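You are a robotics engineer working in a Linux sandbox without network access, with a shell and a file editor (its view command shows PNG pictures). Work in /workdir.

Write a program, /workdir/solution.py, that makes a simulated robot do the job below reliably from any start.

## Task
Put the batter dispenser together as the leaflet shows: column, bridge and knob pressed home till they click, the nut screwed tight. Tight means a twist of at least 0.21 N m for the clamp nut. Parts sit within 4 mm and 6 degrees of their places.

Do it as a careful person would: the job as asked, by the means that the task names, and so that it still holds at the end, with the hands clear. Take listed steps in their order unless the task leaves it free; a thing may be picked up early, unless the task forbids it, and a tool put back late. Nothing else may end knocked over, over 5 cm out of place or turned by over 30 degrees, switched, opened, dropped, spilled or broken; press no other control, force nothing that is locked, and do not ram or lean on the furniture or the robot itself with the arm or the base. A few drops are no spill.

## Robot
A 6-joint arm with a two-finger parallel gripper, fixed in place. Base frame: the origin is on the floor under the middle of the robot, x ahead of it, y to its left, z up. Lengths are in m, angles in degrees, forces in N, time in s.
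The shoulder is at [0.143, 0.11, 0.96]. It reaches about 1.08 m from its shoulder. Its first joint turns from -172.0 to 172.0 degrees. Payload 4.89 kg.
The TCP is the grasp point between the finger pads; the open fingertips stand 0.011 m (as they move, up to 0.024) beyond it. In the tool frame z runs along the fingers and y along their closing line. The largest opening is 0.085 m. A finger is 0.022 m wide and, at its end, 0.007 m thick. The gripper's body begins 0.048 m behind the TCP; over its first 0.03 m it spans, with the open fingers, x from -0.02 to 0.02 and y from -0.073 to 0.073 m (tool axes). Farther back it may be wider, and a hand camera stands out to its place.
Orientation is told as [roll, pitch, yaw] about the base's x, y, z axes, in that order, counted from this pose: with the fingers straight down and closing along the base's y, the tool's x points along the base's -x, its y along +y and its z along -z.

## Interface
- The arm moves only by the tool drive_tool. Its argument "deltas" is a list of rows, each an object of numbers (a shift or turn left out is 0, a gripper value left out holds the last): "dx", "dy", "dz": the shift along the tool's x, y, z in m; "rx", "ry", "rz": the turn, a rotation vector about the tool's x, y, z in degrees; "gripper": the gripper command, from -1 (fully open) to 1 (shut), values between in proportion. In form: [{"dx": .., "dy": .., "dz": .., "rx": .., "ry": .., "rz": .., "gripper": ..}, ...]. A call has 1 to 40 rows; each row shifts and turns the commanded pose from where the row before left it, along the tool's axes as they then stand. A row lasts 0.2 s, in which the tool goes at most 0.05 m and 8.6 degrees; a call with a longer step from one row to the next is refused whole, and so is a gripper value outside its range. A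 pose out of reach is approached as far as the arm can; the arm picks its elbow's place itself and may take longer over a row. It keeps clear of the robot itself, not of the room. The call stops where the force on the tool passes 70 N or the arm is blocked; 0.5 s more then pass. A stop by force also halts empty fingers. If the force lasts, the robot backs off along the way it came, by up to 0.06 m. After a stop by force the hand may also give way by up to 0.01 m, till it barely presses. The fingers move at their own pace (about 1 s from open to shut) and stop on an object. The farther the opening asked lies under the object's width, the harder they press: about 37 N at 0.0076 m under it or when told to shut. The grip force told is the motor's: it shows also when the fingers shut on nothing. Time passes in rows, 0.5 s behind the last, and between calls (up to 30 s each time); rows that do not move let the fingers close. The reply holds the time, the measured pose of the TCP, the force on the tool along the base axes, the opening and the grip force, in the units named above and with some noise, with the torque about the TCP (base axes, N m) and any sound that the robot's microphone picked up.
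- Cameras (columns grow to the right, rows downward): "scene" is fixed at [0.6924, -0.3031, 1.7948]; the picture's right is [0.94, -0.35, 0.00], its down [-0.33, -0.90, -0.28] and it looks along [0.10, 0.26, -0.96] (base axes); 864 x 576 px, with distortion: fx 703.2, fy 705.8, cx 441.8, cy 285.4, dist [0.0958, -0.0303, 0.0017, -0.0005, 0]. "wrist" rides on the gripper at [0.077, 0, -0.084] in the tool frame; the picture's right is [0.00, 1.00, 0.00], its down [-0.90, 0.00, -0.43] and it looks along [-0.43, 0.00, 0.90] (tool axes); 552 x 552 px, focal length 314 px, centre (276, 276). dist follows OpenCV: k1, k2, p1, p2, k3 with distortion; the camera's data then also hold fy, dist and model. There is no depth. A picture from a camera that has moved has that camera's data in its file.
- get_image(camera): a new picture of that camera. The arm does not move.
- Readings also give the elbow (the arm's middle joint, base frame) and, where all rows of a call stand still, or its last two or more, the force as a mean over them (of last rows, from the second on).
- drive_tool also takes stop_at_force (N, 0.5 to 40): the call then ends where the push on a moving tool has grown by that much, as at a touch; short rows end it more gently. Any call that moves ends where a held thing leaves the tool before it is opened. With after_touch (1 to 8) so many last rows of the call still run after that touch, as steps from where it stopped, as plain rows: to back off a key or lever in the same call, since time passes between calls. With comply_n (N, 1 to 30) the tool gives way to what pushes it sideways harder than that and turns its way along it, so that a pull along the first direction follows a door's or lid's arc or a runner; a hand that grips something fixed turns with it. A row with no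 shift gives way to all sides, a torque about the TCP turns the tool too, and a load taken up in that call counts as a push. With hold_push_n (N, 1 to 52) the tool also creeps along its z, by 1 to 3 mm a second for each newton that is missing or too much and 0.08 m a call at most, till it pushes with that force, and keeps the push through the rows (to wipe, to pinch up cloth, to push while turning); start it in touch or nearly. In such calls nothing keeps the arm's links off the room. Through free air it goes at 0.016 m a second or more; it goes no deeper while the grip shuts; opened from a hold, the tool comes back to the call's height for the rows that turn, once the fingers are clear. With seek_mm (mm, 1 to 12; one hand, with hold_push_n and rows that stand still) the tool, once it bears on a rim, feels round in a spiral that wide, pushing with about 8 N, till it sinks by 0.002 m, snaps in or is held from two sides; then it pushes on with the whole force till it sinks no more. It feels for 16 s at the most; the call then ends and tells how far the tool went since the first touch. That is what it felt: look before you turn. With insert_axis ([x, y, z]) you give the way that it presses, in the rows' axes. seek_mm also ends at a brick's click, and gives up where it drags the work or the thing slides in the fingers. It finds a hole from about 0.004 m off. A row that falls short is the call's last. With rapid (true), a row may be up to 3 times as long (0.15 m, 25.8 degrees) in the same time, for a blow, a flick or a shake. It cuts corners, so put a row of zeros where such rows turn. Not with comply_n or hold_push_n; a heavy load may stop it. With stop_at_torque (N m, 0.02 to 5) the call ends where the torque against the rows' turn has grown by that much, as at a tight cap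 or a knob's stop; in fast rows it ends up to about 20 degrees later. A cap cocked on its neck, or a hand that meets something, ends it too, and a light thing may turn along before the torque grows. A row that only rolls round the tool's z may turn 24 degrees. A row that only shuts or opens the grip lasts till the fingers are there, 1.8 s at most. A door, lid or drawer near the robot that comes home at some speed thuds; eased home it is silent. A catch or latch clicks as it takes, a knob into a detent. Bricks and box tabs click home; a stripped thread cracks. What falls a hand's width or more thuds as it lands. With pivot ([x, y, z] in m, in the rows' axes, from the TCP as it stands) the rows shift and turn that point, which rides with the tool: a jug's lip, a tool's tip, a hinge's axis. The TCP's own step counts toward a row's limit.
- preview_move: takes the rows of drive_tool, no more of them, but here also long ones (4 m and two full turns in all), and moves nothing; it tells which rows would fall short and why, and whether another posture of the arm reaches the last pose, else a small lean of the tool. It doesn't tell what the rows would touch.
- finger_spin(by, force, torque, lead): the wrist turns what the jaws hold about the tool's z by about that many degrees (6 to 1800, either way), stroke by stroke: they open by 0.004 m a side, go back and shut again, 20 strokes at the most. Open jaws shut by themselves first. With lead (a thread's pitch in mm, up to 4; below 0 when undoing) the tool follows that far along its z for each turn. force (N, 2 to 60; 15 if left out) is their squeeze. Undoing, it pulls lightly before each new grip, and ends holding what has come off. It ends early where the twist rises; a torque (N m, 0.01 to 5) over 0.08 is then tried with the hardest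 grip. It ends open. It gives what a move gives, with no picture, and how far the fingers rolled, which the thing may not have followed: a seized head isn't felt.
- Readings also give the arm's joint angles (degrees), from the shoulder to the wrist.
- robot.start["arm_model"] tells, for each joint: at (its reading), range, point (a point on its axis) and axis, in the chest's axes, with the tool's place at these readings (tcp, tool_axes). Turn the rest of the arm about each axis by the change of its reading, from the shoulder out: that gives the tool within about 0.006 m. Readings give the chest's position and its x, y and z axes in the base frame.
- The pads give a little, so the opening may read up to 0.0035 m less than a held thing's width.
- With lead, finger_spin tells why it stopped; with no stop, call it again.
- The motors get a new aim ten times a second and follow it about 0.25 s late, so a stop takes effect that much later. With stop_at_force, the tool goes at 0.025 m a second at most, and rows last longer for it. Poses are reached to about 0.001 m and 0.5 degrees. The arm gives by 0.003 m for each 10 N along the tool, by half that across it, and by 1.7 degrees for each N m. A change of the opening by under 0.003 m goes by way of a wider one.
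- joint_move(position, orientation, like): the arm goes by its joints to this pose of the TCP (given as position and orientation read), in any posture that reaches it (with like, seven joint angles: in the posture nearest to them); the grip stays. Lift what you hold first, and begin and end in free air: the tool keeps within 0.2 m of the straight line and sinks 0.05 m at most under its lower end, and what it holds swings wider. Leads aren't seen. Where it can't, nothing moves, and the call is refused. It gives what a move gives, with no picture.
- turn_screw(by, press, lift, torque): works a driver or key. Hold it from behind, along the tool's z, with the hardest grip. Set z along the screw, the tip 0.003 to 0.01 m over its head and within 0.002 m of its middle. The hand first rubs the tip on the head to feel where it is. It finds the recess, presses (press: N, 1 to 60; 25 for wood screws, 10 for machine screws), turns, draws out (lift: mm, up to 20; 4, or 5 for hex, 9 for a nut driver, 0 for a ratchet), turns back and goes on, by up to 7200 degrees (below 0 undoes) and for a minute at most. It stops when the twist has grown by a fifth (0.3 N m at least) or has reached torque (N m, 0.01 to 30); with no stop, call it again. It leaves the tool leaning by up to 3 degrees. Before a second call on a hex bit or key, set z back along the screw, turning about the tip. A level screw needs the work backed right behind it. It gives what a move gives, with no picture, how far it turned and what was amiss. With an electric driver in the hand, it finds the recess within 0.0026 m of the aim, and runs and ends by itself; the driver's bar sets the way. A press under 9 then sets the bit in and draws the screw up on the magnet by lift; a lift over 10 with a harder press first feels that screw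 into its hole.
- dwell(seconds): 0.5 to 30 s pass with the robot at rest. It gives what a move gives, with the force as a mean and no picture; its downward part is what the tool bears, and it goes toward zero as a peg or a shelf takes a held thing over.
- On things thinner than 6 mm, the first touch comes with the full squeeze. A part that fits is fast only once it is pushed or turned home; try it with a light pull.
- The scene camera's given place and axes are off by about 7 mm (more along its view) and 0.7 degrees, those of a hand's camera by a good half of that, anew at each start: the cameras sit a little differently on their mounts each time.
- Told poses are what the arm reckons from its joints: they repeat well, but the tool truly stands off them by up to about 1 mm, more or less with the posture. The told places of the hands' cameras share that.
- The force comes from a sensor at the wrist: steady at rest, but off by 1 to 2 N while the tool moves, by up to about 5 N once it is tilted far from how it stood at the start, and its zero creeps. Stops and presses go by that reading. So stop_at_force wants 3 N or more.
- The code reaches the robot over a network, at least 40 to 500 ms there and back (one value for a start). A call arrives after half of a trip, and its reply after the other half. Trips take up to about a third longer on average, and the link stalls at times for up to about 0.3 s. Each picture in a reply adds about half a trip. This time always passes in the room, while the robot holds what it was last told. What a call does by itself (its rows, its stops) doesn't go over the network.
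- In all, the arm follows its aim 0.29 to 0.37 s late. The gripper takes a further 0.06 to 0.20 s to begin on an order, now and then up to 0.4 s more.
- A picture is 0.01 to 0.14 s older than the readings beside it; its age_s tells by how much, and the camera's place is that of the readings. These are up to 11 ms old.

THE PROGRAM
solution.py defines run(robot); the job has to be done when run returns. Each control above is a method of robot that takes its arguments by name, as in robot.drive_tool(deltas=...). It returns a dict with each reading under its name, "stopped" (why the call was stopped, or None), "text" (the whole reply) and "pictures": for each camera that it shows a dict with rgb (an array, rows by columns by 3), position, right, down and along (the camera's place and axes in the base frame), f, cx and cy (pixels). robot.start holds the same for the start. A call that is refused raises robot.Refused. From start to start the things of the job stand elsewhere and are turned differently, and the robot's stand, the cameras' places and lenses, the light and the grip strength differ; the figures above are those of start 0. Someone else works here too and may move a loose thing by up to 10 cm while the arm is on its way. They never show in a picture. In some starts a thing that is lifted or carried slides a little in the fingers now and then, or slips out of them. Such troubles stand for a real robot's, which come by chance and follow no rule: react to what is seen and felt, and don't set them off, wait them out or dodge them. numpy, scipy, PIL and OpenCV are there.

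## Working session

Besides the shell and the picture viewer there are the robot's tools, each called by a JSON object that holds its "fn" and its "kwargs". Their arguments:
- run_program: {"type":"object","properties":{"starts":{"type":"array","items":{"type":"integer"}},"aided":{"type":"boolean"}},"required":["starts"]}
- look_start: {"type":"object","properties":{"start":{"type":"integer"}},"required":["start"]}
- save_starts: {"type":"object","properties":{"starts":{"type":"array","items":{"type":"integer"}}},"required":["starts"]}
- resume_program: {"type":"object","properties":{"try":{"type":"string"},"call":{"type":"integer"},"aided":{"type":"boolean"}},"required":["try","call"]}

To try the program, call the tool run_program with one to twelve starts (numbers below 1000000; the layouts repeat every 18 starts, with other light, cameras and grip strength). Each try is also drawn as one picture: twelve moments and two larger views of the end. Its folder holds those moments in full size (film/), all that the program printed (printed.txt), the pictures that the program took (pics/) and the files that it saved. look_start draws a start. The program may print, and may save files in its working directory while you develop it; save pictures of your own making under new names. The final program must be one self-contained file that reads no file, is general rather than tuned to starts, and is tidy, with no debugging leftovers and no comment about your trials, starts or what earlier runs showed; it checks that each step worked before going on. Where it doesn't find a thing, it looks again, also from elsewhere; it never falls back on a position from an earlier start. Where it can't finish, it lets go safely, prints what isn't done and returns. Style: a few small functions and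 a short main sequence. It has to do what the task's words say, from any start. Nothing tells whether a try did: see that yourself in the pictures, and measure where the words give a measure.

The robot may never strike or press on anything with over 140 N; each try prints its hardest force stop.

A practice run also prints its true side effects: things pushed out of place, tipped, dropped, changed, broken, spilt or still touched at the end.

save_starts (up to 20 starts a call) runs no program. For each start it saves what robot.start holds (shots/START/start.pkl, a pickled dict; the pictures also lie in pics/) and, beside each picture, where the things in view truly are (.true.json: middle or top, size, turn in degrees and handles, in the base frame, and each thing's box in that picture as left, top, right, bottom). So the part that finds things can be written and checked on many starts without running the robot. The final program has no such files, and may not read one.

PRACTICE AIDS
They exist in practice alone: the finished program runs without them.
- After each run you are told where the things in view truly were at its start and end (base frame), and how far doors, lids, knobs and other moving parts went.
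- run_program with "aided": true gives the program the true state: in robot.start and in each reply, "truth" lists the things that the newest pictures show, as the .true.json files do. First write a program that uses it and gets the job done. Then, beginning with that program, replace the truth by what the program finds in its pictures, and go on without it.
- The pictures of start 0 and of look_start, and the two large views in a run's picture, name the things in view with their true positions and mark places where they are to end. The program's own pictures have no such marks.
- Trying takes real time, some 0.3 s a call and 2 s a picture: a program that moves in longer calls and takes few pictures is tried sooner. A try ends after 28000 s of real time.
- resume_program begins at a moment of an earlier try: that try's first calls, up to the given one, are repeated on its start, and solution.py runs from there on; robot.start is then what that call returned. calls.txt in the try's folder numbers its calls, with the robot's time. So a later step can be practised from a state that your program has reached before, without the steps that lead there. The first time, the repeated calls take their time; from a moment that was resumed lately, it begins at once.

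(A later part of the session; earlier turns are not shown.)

View /workdir/tmp/sheet0.png

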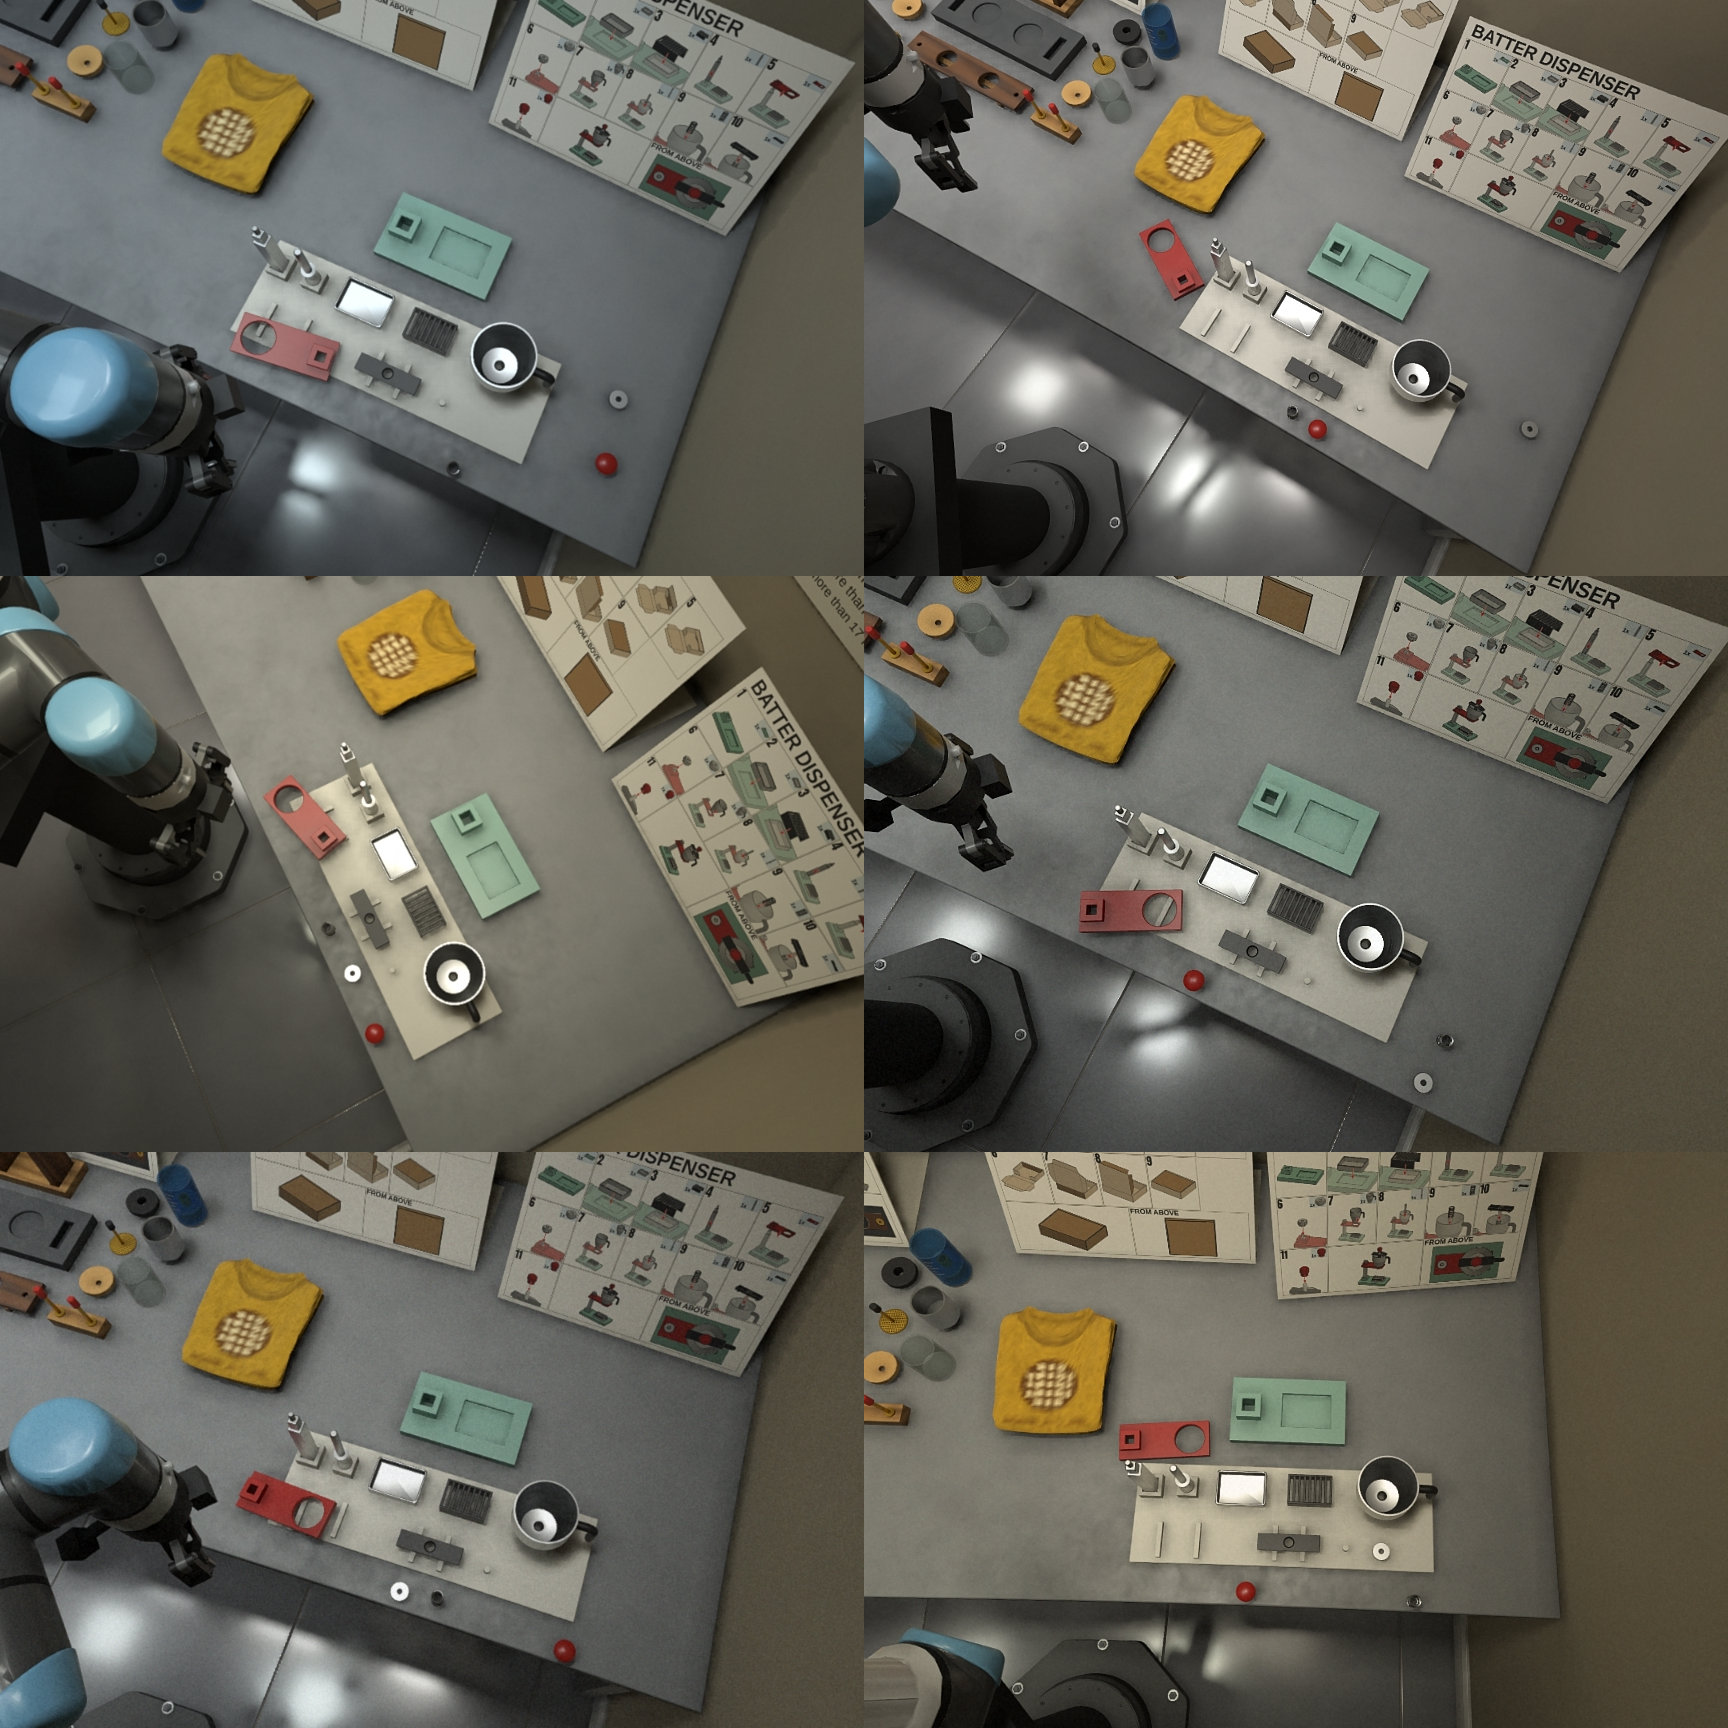

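View /workdir/tmp/sheet1.png

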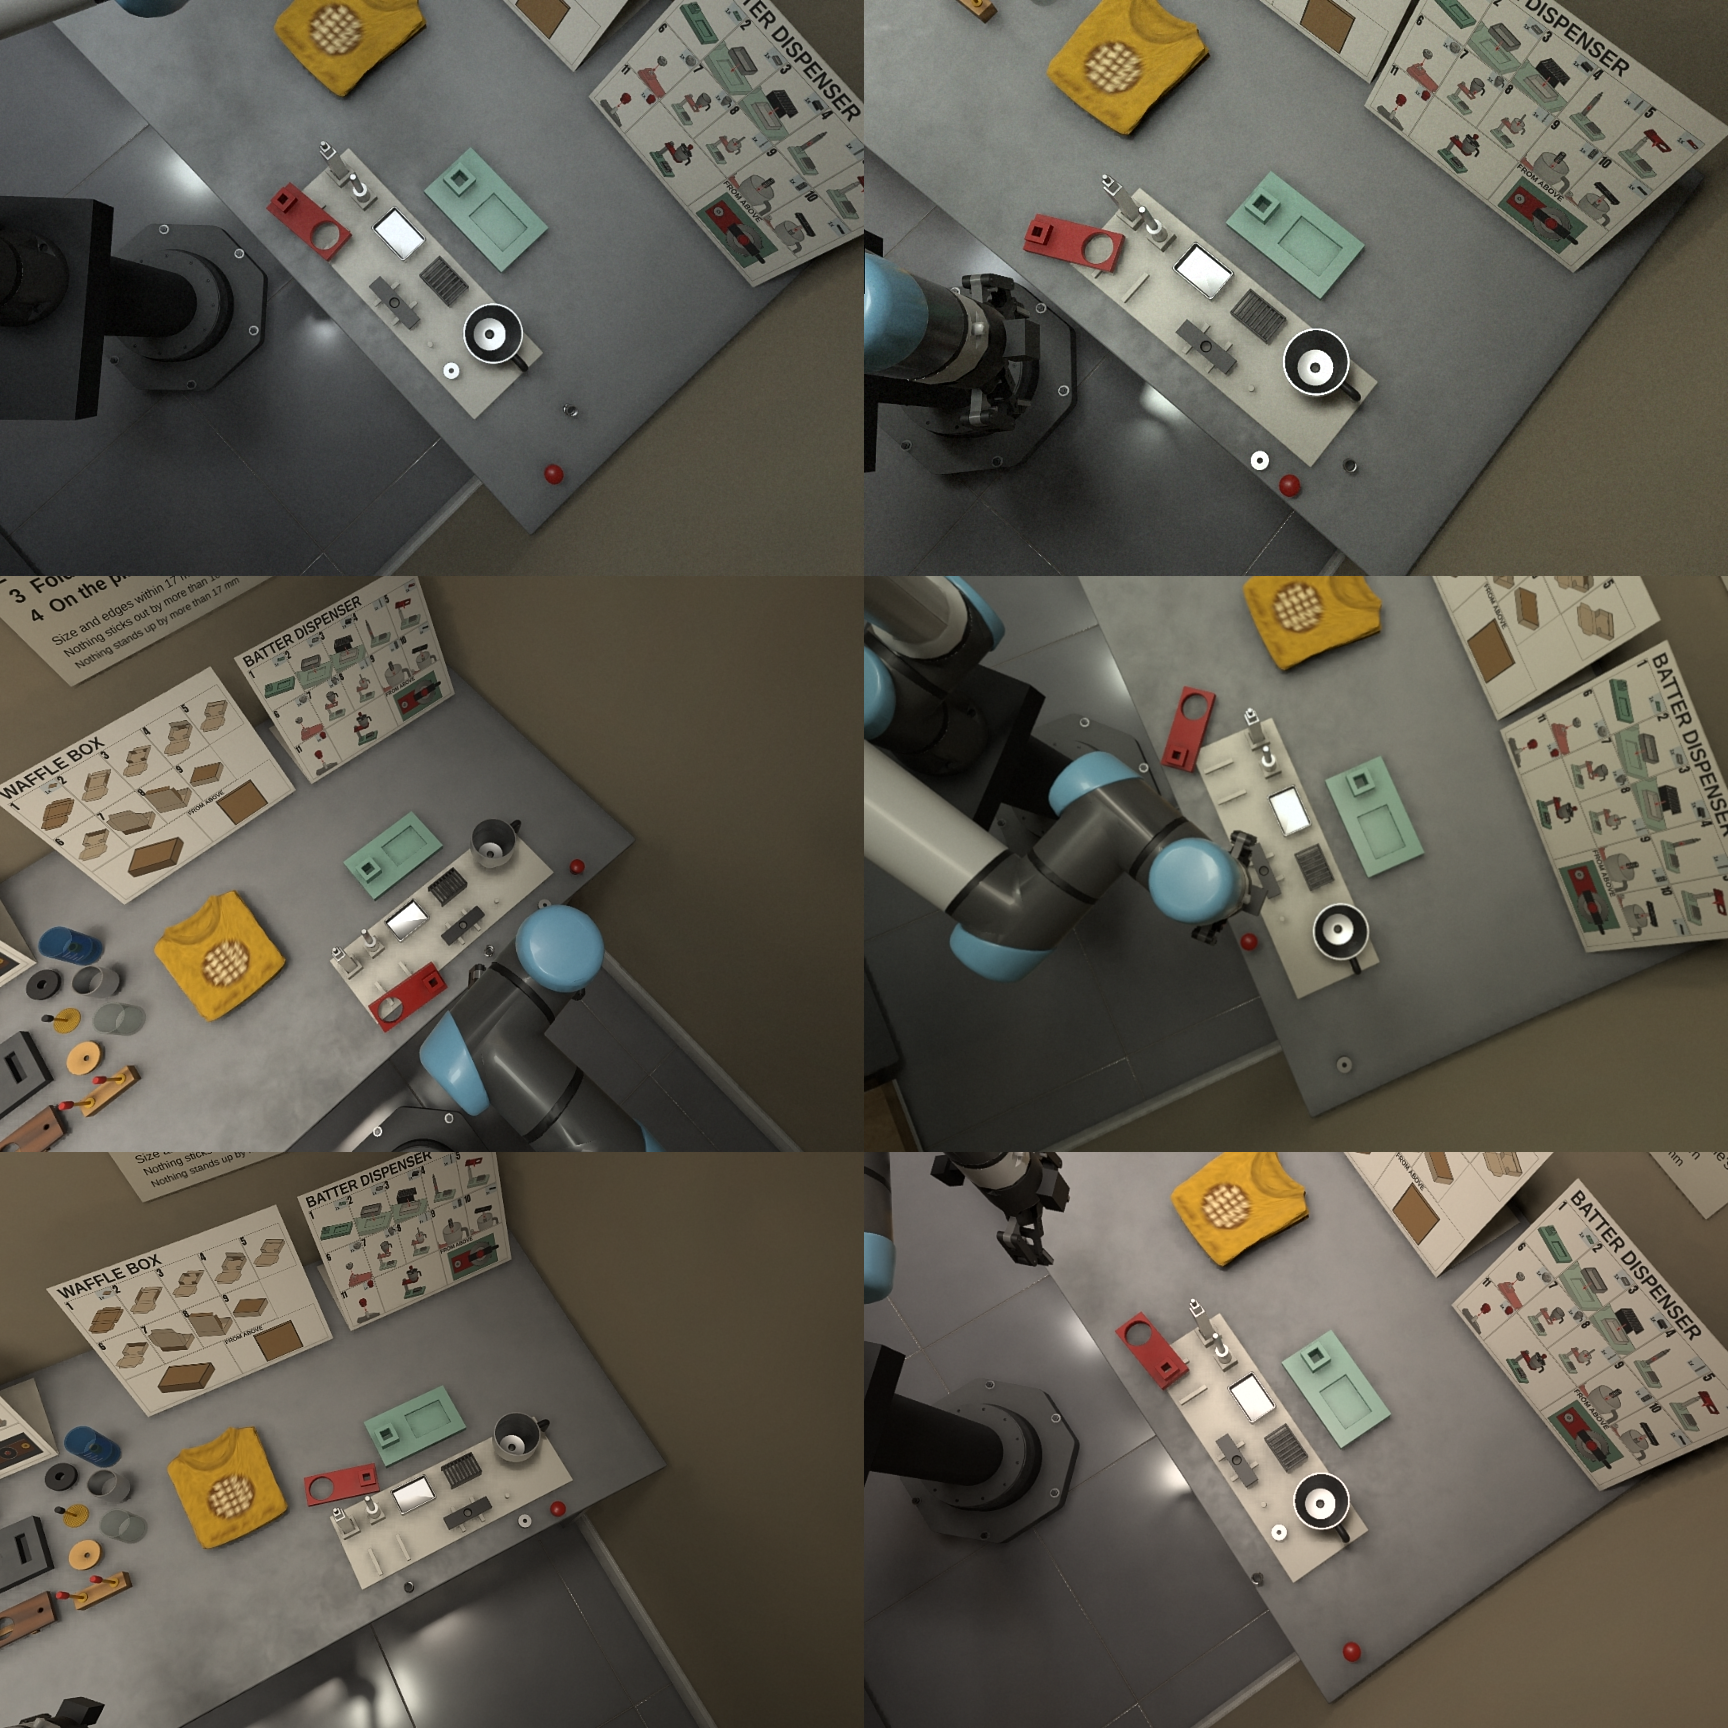

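View /workdir/tmp/sheet2.png

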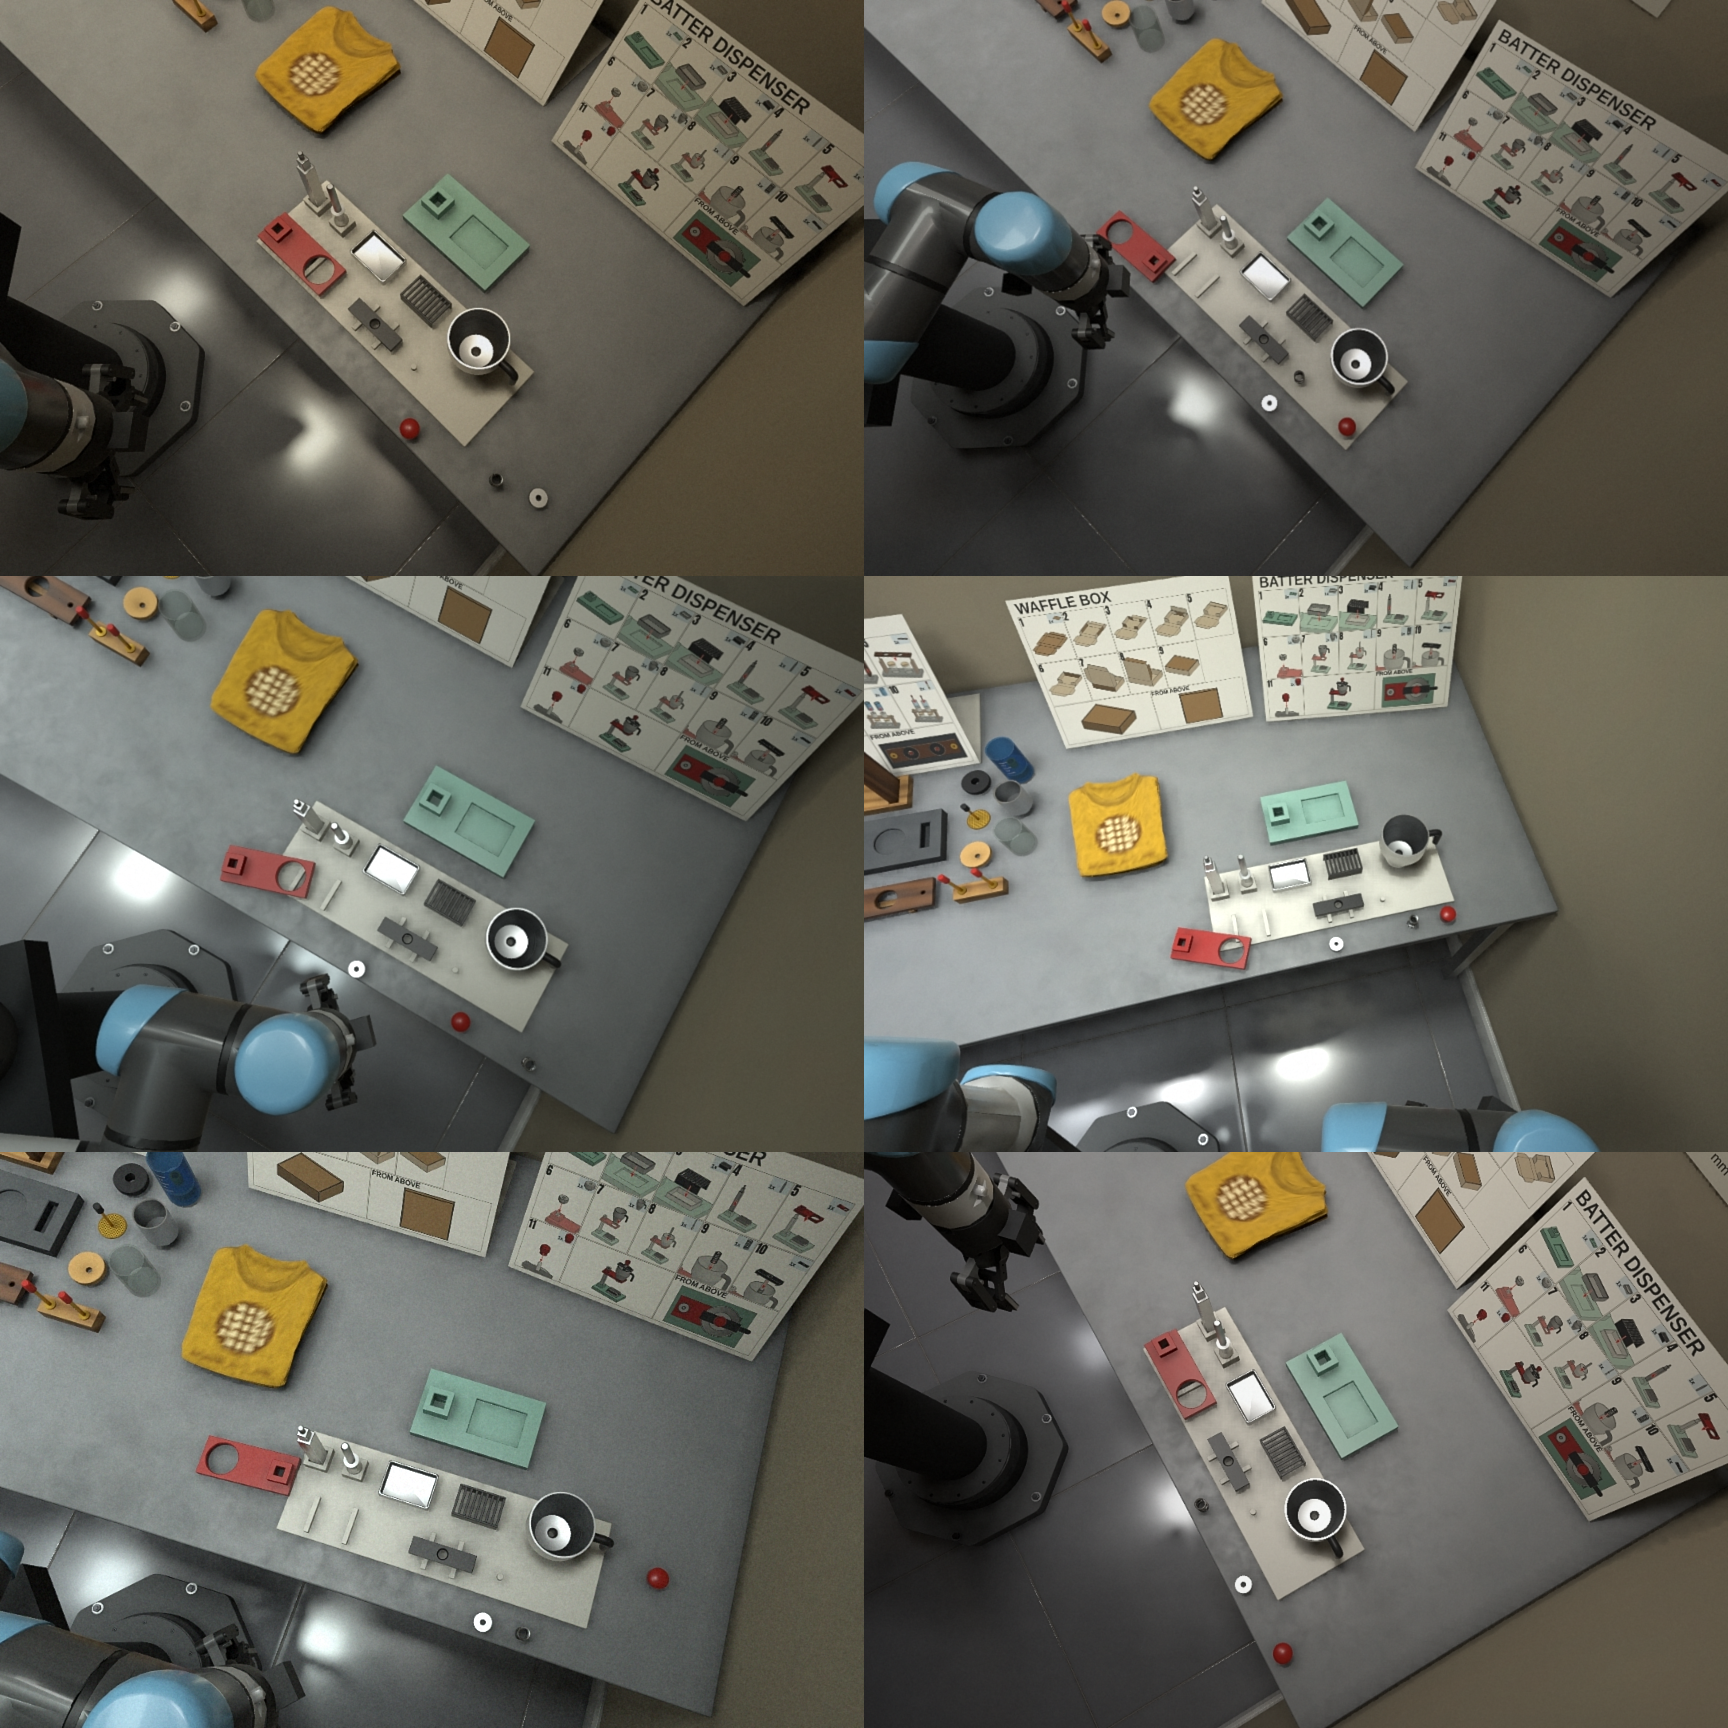

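{"fn": "look_start", "kwargs": {"start": 13}}

```text
clock: 0.0
position: [0.5807, -0.0774, 0.988]
orientation: [0.0, 0.0, 0.0]
wrist_force: [0.0, 0.0, 0.0]
moment: [0.0, 0.0, 0.0]
opening: 0.0851
grip_force: 0.2
joint angles: [-23.2, 6.5, 0.0, 106.4, 112.9, 90.0, -23.2]
elbow: [0.1071, -0.012, 1.382]
chest position: [-0.0, -0.0001, 0.96]
chest axes: [[1.0, 0.0, 0.0], [0.0, 1.0, 0.0], [0.0, 0.0, 1.0]]
pictures: runs/002_start13/pics/000_scene.png, runs/002_start13/pics/000_wrist.png
```

```bash
cd /workdir; cat > tmp/geo.py <<'E'
import numpy as np, cv2, pickle, json
def load(s):
    return pickle.load(open(f'/workdir/shots/{s}/start.pkl','rb'))
def ray(p,uv):
    K=np.array([[p['f'],0,p['cx']],[0,p.get('fy',p['f']),p['cy']],[0,0,1]])
    d=np.array(p.get('dist',[0,0,0,0,0]),float)
    n=cv2.undistortPoints(np.array(uv,float).reshape(-1,1,2),K,d).reshape(-1,2)
    return n[:,:1]*np.array(p['right'])+n[:,1:]*np.array(p['down'])+np.array(p['along'])
def onz(p,uv,z):
    r=ray(p,uv); o=np.array(p['position'])
    return o+r*((z-o[2])/r[:,2:])
E
python3 - <<'E'
import sys; sys.path.insert(0,'/workdir/tmp')
from geo import *
d=load(8); p=d['pictures']['scene']
B=np.array([0.633,-0.018]); U=np.array([[.7071,-.7071],[.7071,.7071]])
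for uv in [(311,782-576),(454,692-576),(634,839-576)]:
    P=onz(p,[uv],0.74)[0]; print(P, U@(P[:2]-B))
d=load(1); p=d['pictures']['scene'];B=np.array([0.774,0.053])
for uv in [(1405-864,178),(1619-864,271),(1587-864,567),(900-864,226)]:
    P=onz(p,[uv],0.74)[0]; print(P, U@(P[:2]-B))
for z in (0.95,1.0,1.02,1.05):
  for uv in [(1470-864,17),(1727-864,110)]:
    P=onz(p,[uv],z)[0]; print(P, U@(P[:2]-B))
E
```

```text
[0.9306573  0.31184463 0.74      ] [-0.02275966  0.44370662]
[1.21567918 0.00179524 0.74      ] [0.39801523 0.42600966]
[ 0.85047707 -0.42508279  0.74      ] [ 0.44162628 -0.1340702 ]
[1.02809804 0.35081819 0.74      ] [-0.03091452  0.39025997]
[1.33469079 0.06486104 0.74      ] [0.38807752 0.4048514 ]
[ 1.07438398 -0.36409378  0.74      ] [ 0.50732853 -0.0825255 ]
[0.10252239 0.50299339 0.74      ] [-0.79299214 -0.1566115 ]
[1.1624044  0.50720119 0.95      ] [-0.04652491  0.59580642]
[1.47835377 0.22013118 0.95      ] [0.3798701  0.61622701]
[1.13465882 0.46754694 1.        ] [-0.03810429  0.54814799]
[1.43251879 0.19691286 1.        ] [0.36387785 0.56739942]
[1.12356058 0.45168524 1.02      ] [-0.03473604  0.52908462]
[1.4141848  0.18762553 1.02      ] [0.35748096 0.54786838]
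[1.10691323 0.42789269 1.05      ] [-0.02968367  0.50048956]
[1.38668381 0.17369454 1.05      ] [0.34788561 0.51857183]
```

```bash
cd /workdir; mkdir -p dev; cat > dev/xlib.py <<'E'
import numpy as np, cv2, pickle, math
from scipy.spatial.transform import Rotation as Rot
R0 = np.diag([-1.0, 1.0, -1.0])
def rotz(a): return Rot.from_euler('z', a, degrees=True).as_matrix()
def roty(a): return Rot.from_euler('y', a, degrees=True).as_matrix()
def rotx(a): return Rot.from_euler('x', a, degrees=True).as_matrix()
def down(yaw, lean=0.0): return rotz(yaw) @ roty(-lean) @ R0
CAM = np.array([0.077, 0, -0.084])
class Arm:
    def __init__(s, robot):
        s.robot = robot; s.r = robot.start; s.shots = []
    @property
    def p(s): return np.array(s.r['position'], float)
    @property
    def R(s): return Rot.from_euler('xyz', s.r['orientation'], degrees=True).as_matrix() @ R0
    def rows(s, p, R, step=0.045, turn=8.0):
        p0, Ra = s.p, s.R
        rv = Rot.from_matrix(Ra.T @ R).as_rotvec(degrees=True)
        n = max(1, math.ceil(np.linalg.norm(p - p0) / step), math.ceil(np.linalg.norm(rv) / turn))
        out = []
        for i in range(n):
            Ri = Ra @ Rot.from_rotvec(rv * i / n, degrees=True).as_matrix()
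            d = Ri.T @ (p - p0) / n
            out.append(dict(dx=float(d[0]), dy=float(d[1]), dz=float(d[2]), rx=float(rv[0] / n), ry=float(rv[1] / n), rz=float(rv[2] / n)))
        return out
    def drive(s, rows, **k):
        for i in range(0, len(rows), 40):
            s.r = s.robot.drive_tool(deltas=rows[i:i + 40], **k)
        return s.r
    def go(s, p, R=None, step=0.045, **k):
        R = s.R if R is None else R
        s.drive(s.rows(np.array(p, float), R, step), **k)
        return s.r
    def grip(s, g):
        return s.drive([dict(gripper=g)])
    def shot(s, tag, cam='wrist'):
        r = s.robot.get_image(camera=cam)
        p = dict(r['pictures'][cam]); p['tag'] = tag; p['tcp'] = s.p; p['R'] = s.R; p['truth'] = r.get('truth'); p['opening'] = s.r['opening']
        s.shots.append(p); return p
    def save(s):
        pickle.dump(s.shots, open('shots.pkl', 'wb'))
def truth(r, name):
    return [t for t in r['truth'] if t['name'] == name][0]
E
cat > dev/x1.py <<'E'
def run(robot):
    a = Arm(robot)
    print(robot.start.keys()); print(robot.start['truth'])
    B = np.array([0.633, -0.018, 0]); W = rotz(-45)
    def w(u, v, z): return B + W @ np.array([u, v, z])
    a.go([0.5, -0.1, 1.1]); print(a.r['text']); print(a.r.keys(), a.r['pictures'].keys())
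    a.go(w(0.1, 0.1, 1.1), down(45))
    r = a.robot.get_image(camera='wrist'); print(r.keys(), r['text'])
    R = down(45, 50)
    for (u, v, z) in [(0.18, 0.27, 1.02), (0.06, 0.385, 1.02), (0.18, 0.385, 1.02), (0.30, 0.385, 1.02), (0.30, 0.33, 0.95), (0.18, 0.33, 0.95), (0.06, 0.33, 0.95), (0.06, 0.28, 0.88), (0.18, 0.28, 0.88), (0.30, 0.28, 0.88)]:
        a.go(w(u, v, z) - R @ CAM, R); print(a.r['text'])
        a.shot('leaf')
    a.go(w(0.1, 0.1, 1.1), down(45))
    a.save()
E
cat dev/xlib.py dev/x1.py > solution.py
```

```text
(no output)
```

{"fn": "run_program", "kwargs": {"starts": [8], "aided": true}}

```text
start 8: the program ran to its end; ended at 23 s after 24 calls; force stops 0; side effects: none; picture: runs/003_start8/film.png
truly, at the start (base frame, m): drip pan middle [0.612, 0.06, 0.757], turned -45.0 degrees; drip grate middle [0.689, -0.018, 0.761], turned -45.0 degrees; ring arm middle [0.459, 0.039, 0.765], turned 129.0 degrees; batter hopper middle [0.779, -0.116, 0.801], turned -45.0 degrees; plunger rod middle [0.551, 0.121, 0.822], turned -45.0 degrees; return spring middle [0.563, -0.112, 0.758], turned -108.0 degrees; stand column middle [0.51, 0.162, 0.833], turned -45.0 degrees; clamp nut middle [0.668, -0.223, 0.748], turned -151.0 degrees; guide bridge middle [0.609, -0.056, 0.759], turned -45.0 degrees; plunger knob middle [0.758, -0.289, 0.755], turned -72.0 degrees; draining board middle [0.633, -0.018, 0.755], turned -45.0 degrees
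truly, at the end (base frame, m): drip pan middle [0.612, 0.06, 0.757], turned -45.0 degrees; drip grate middle [0.689, -0.018, 0.761], turned -45.0 degrees; ring arm middle [0.459, 0.039, 0.765], turned 129.0 degrees; batter hopper middle [0.779, -0.116, 0.801], turned -45.0 degrees; plunger rod middle [0.551, 0.121, 0.822], turned -45.0 degrees; stand column middle [0.51, 0.162, 0.833], turned -45.0 degrees; clamp nut middle [0.668, -0.223, 0.748], turned -151.0 degrees; guide bridge middle [0.609, -0.056, 0.759], turned -45.0 degrees; plunger knob middle [0.758, -0.289, 0.755], turned -72.0 degrees; dispenser base middle [0.757, 0.106, 0.761], turned -45.0 degrees; draining board middle [0.633, -0.018, 0.755], turned -45.0 degrees
end (1 is at the shoulder); short by 0.03 m and 0.0 degrees)
joints allow a turn about the tool's z of: [210.0, -140.0]
chest position: [0.0002, 0.0001, 0.96]
chest axes: [[1.0, 0.0, 0.0], [0.0, 1.0, 0.0], [0.0, 0.0, 1.0]]
clock: 13.5
position: [1.074, 0.1687, 0.9551]
orientation: [0.1, -50.4, 45.0]
wrist_force: [2.5, 1.9, -1.5]
moment: [-0.07, 0.12, 0.04]
opening: 0.0851
grip_force: 0.1
joint angles: [-6.3, 71.7, 0.0, 24.8, 133.5, 53.0, -38.6]
elbow: [0.4619, -0.0382, 1.093]
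joints allow a turn about the tool's z of: [210.0, -130.0]
chest position: [0.0001, 0.0001, 0.96]
chest axes: [[1.0, -0.0001, 0.0001], [0.0001, 1.0, 0.0], [-0.0001, 0.0, 1.0]]
clock: 15.7
position: [0.9906, 0.2527, 0.955]
orientation: [0.3, -49.7, 44.7]
wrist_force: [2.7, 2.0, -2.1]
moment: [-0.04, 0.11, 0.05]
opening: 0.0851
grip_force: 0.1
joint angles: [-0.9, 57.0, 0.0, 54.6, 150.9, 56.7, -33.5]
elbow: [0.4159, 0.0019, 1.192]
joints allow a turn about the tool's z of: [200.0, -140.0]
chest position: [0.0003, 0.0001, 0.96]
chest axes: [[1.0, 0.0, -0.0001], [0.0, 1.0, 0.0], [0.0001, 0.0, 1.0]]
clock: 17.7
position: [0.9531, 0.2193, 0.8853]
orientation: [-0.3, -50.1, 45.1]
wrist_force: [2.4, 1.4, -2.4]
moment: [0.06, 0.05, 0.07]
opening: 0.0851
grip_force: 0.0
joint angles: [-3.4, 55.9, 0.0, 68.2, 162.7, 55.2, -35.8]
elbow: [0.412, -0.0139, 1.198]
joints allow a turn about the tool's z of: [210.0, -140.0]
chest position: [0.0002, 0.0001, 0.96]
chest axes: [[1.0, 0.0, 0.0], [0.0, 1.0, 0.0], [0.0, 0.0, 1.0]]
clock: 19.1
position: [1.0383, 0.1329, 0.8845]
orientation: [0.0, -49.8, 45.2]
wrist_force: [1.6, 1.7, -2.0]
moment: [-0.02, 0.01, -0.02]
opening: 0.0851
grip_force: 0.2
joint angles: [-8.9, 66.7, 0.0, 44.8, 146.2, 51.8, -41.8]
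elbow: [0.447, -0.0539, 1.1279]
joints allow a turn about the tool's z of: [210.0, -130.0]
chest position: [0.0002, 0.0001, 0.96]
chest axes: [[1.0, -0.0001, 0.0], [0.0001, 1.0, 0.0], [0.0, 0.0, 1.0]]
clock: 20.6
position: [1.0998, 0.0697, 0.8843]
orientation: [0.4, -50.2, 44.4]
wrist_force: [1.9, 2.1, -1.7]
moment: [-0.08, 0.06, -0.02]
opening: 0.0851
grip_force: 0.0
joint angles: [-12.3, 87.7, 0.0, 1.2, 121.9, 49.7, -44.6]
elbow: [0.4759, -0.084, 0.9771]
out of reach, approached as far as the arm can: row 3 (row 3: joint 3 at its end (1 is at the shoulder); short by 0.032 m and 0.0 degrees)
joints allow a turn about the tool's z of: [220.0, -130.0]
chest position: [0.0002, 0.0001, 0.96]
chest axes: [[1.0, -0.0001, 0.0], [0.0001, 1.0, 0.0], [0.0, 0.0, 1.0]]
```

```bash
cd /workdir; ls -R runs/003_start8 | head -70; head -c 3500 runs/003_start8/printed.txt | tail -c 1800; cat runs/003_start8/calls.txt | head -30 | cut -c1-200
```

```text
runs/003_start8:
calls.txt
film
film.png
pics
printed.txt
shots.pkl
solution.py

runs/003_start8/film:
00_0s.png
01_0s.png
02_6s.png
03_6s.png
04_11s.png
05_11s.png
06_18s.png
07_18s.png
08_23s.png
09_23s.png
10_23s.png
11_23s.png

runs/003_start8/pics:
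000_scene.json
000_scene.png
000_wrist.json
000_wrist.png
003_wrist.json
003_wrist.png
006_wrist.json
006_wrist.png
008_wrist.json
008_wrist.png
010_wrist.json
010_wrist.png
013_wrist.json
013_wrist.png
015_wrist.json
015_wrist.png
017_wrist.json
017_wrist.png
019_wrist.json
019_wrist.png
022_wrist.json
022_wrist.png
024_wrist.json
024_wrist.png
026_wrist.json
026_wrist.png
'centre': [0.633, -0.018, 0.755], 'size': [0.48, 0.16, 0.03], 'yaw': -45.0, 'tilt': 0, 'foot_top_z': [0.74, 0.77]}]
clock: 1.2
position: [0.5001, -0.0997, 1.1004]
orientation: [-0.1, 0.0, 0.0]
wrist_force: [-0.1, -0.4, 0.3]
moment: [0.06, -0.03, 0.01]
opening: 0.0851
grip_force: 0.1
joint angles: [-30.0, -8.0, 0.0, 103.7, 95.7, 90.1, -30.0]
elbow: [0.0121, 0.036, 1.3808]
joints allow a turn about the tool's z of: [200.0, -140.0]
chest position: [0.0002, 0.0001, 0.96]
chest axes: [[1.0, 0.0001, 0.0], [-0.0001, 1.0, 0.0], [0.0, 0.0, 1.0]]
dict_keys(['stopped', 'text', 'clock', 'position', 'orientation', 'wrist_force', 'moment', 'opening', 'grip_force', 'joint angles', 'elbow', "joints allow a turn about the tool's z of", 'chest position', 'chest axes', 'truth', 'pictures']) dict_keys([])
dict_keys(['stopped', 'text', 'taken', 'truth', 'pictures']) taken
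clock: 5.6
position: [1.0325, 0.1245, 1.0264]
orientation: [0.4, -50.2, 44.7]
wrist_force: [1.9, 2.0, -2.1]
moment: [-0.04, 0.02, -0.01]
opening: 0.0851
grip_force: 0.1
joint angles: [-9.7, 58.1, 0.0, 40.7, 133.4, 51.0, -42.0]
elbow: [0.4171, -0.054, 1.184]
joints allow a turn about the tool's z of: [210.0, -130.0]
chest position: [0.0003, 0.0001, 0.96]
chest axes: [[1.0, 0.0, 0.0], [0.0, 1.0, 0.0], [0.0, 0.0, 1.0]]
clock: 8.0
position: [1.0292, 0.2917, 1.0256]
orientation: [-0.5, -50.3, 45.5]
wrist_force: [2.5, 1.7, -2.2]
moment: [-0.02, 0.07, 0.07]
opening: 0.0851
grip_force: 0.0
joint angles: [1.8, 62.5, 0.0, 33.6, 137.5, 58.3, -31.2]
elbow: [0.4369, 0.0189, 1.156]
joints allow a turn about the tool's z of: [200.0, -140.0]
chest position: [0.0002, 0.0001, 0.96]
chest axes: [[1.0, 0.0, 0.0], [0.0, 1.0, 0.0], [0.0, 0.0, 1.0]]
clock: 9.3
position: [1.0732, 0.2456, 1.0249]
orientation: [0.0, -49.9, 44.6]
wrist_force: [2.4, 1 1.2 s drive_tool
2 3.3 s drive_tool
3 3.3 s get_image
4 5.6 s drive_tool
5 5.7 s get_image
6 8.0 s drive_tool
7 8.1 s get_image
8 9.3 s drive_tool
9 9.4 s get_image
10 11.2 s drive_tool
11 11.2 s get_image
12 12.1 s drive_tool
13 12.2 s get_image
14 13.5 s drive_tool
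15 13.6 s get_image
16 15.7 s drive_tool
17 15.8 s get_image
18 17.7 s drive_tool
19 17.8 s get_image
20 19.1 s drive_tool
21 19.2 s get_image
22 20.6 s drive_tool
23 20.6 s get_image
24 23.3 s drive_tool
```

```bash
cd /workdir; cat > tmp/sheet.py <<'E'
import sys, pickle, numpy as np, cv2
def sheet(ims, cols, out, scale=1):
    ims=[cv2.resize(i,None,fx=scale,fy=scale,interpolation=cv2.INTER_CUBIC if scale>1 else cv2.INTER_AREA) if scale!=1 else i for i in ims]
    h=max(i.shape[0] for i in ims); w=max(i.shape[1] for i in ims)
    rows=(len(ims)+cols-1)//cols
    S=np.zeros((h*rows,w*cols,3),np.uint8)
    for k,i in enumerate(ims):
        S[(k//cols)*h:(k//cols)*h+i.shape[0],(k%cols)*w:(k%cols)*w+i.shape[1]]=i
    cv2.imwrite(out,S[...,::-1])
E
python3 - <<'E'
import sys; sys.path.insert(0,'/workdir/tmp')
from sheet import *
S=pickle.load(open('/workdir/runs/003_start8/shots.pkl','rb'))
sheet([S[i]['rgb'][:400] for i in (1,2,3,6,5,4,7,8,9)],3,'/workdir/tmp/a.png',1)
E
```

```text
(no output)
```

View /workdir/tmp/a.png

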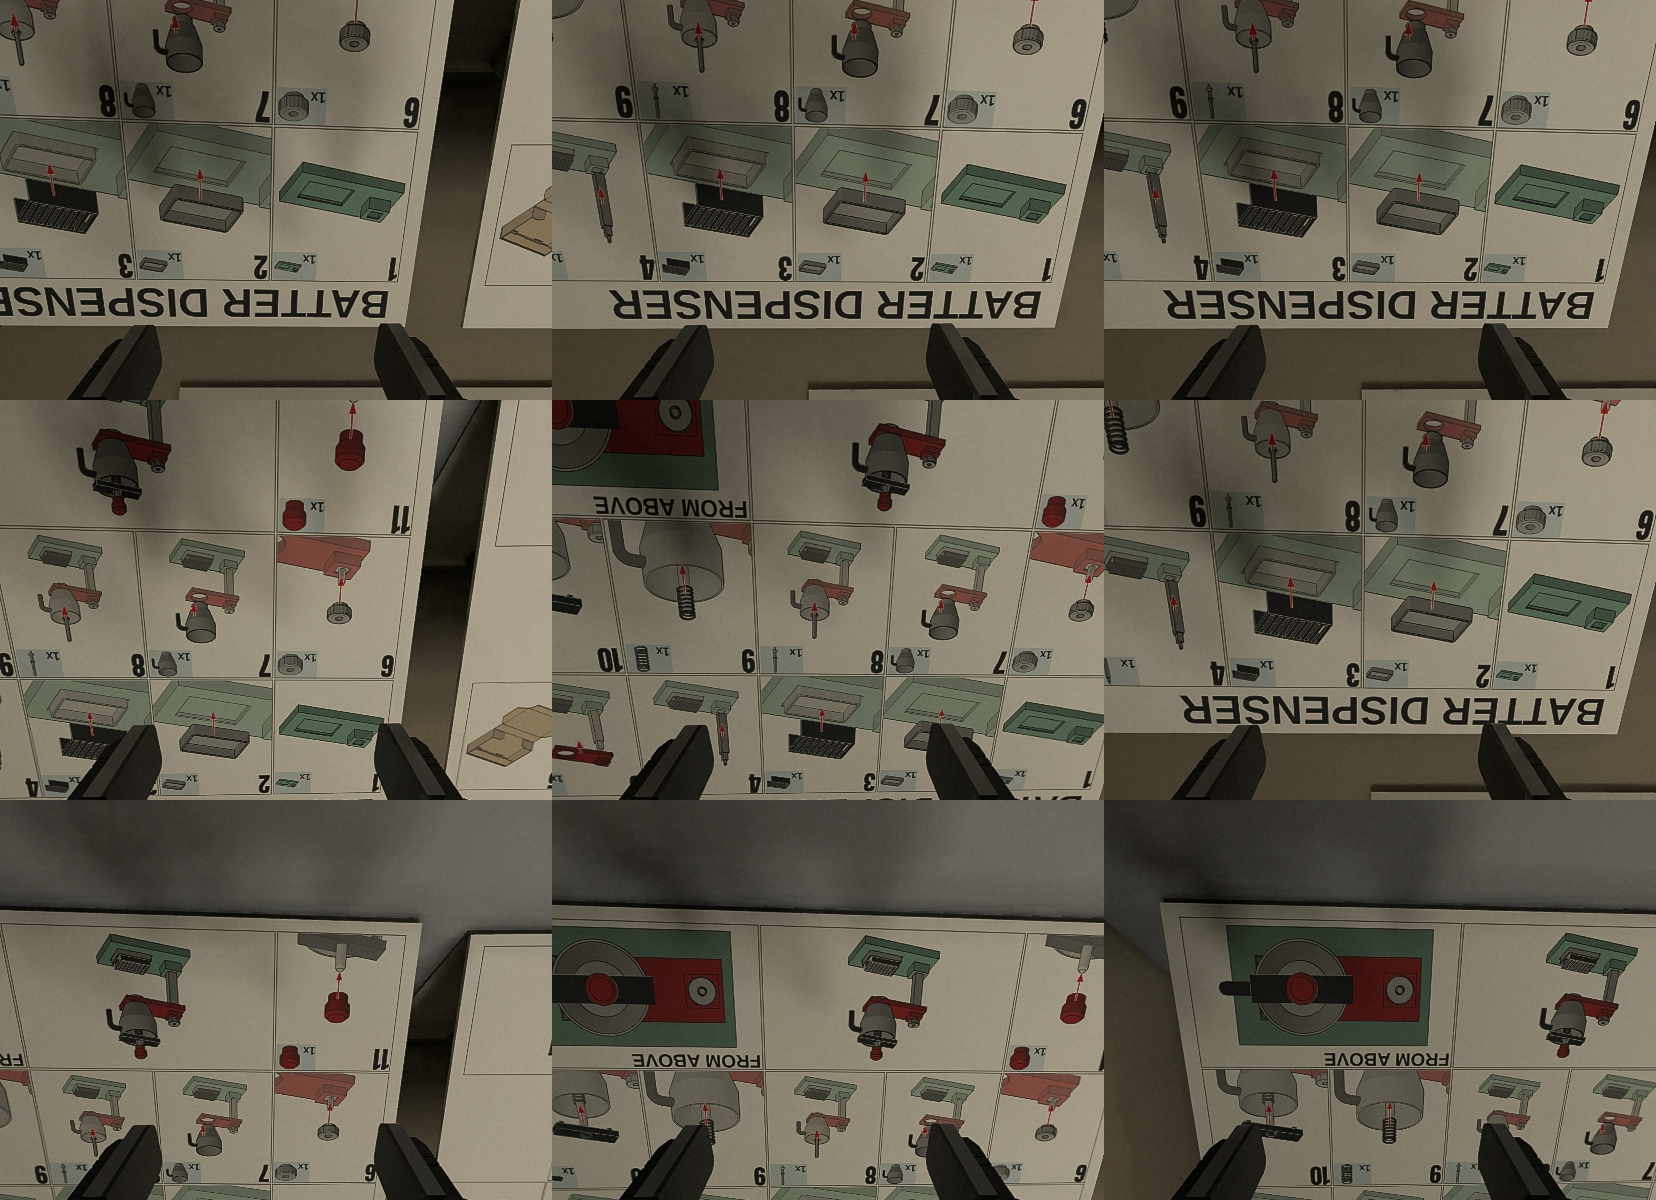

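```bash
cd /workdir; python3 - <<'E'
import sys; sys.path.insert(0,'/workdir/tmp')
from sheet import *
S=pickle.load(open('/workdir/runs/003_start8/shots.pkl','rb'))
def c(i,x0,y0,x1,y1): 
    a=S[i]['rgb'][y0:y1,x0:x1][::-1,::-1].astype(float)
    return np.clip(a*1.5,0,255).astype(np.uint8)
sheet([c(9,60,110,552,380),c(4,0,0,492,290)],1,'/workdir/tmp/a.png',2.6)
E
```

```text
(no output)
```

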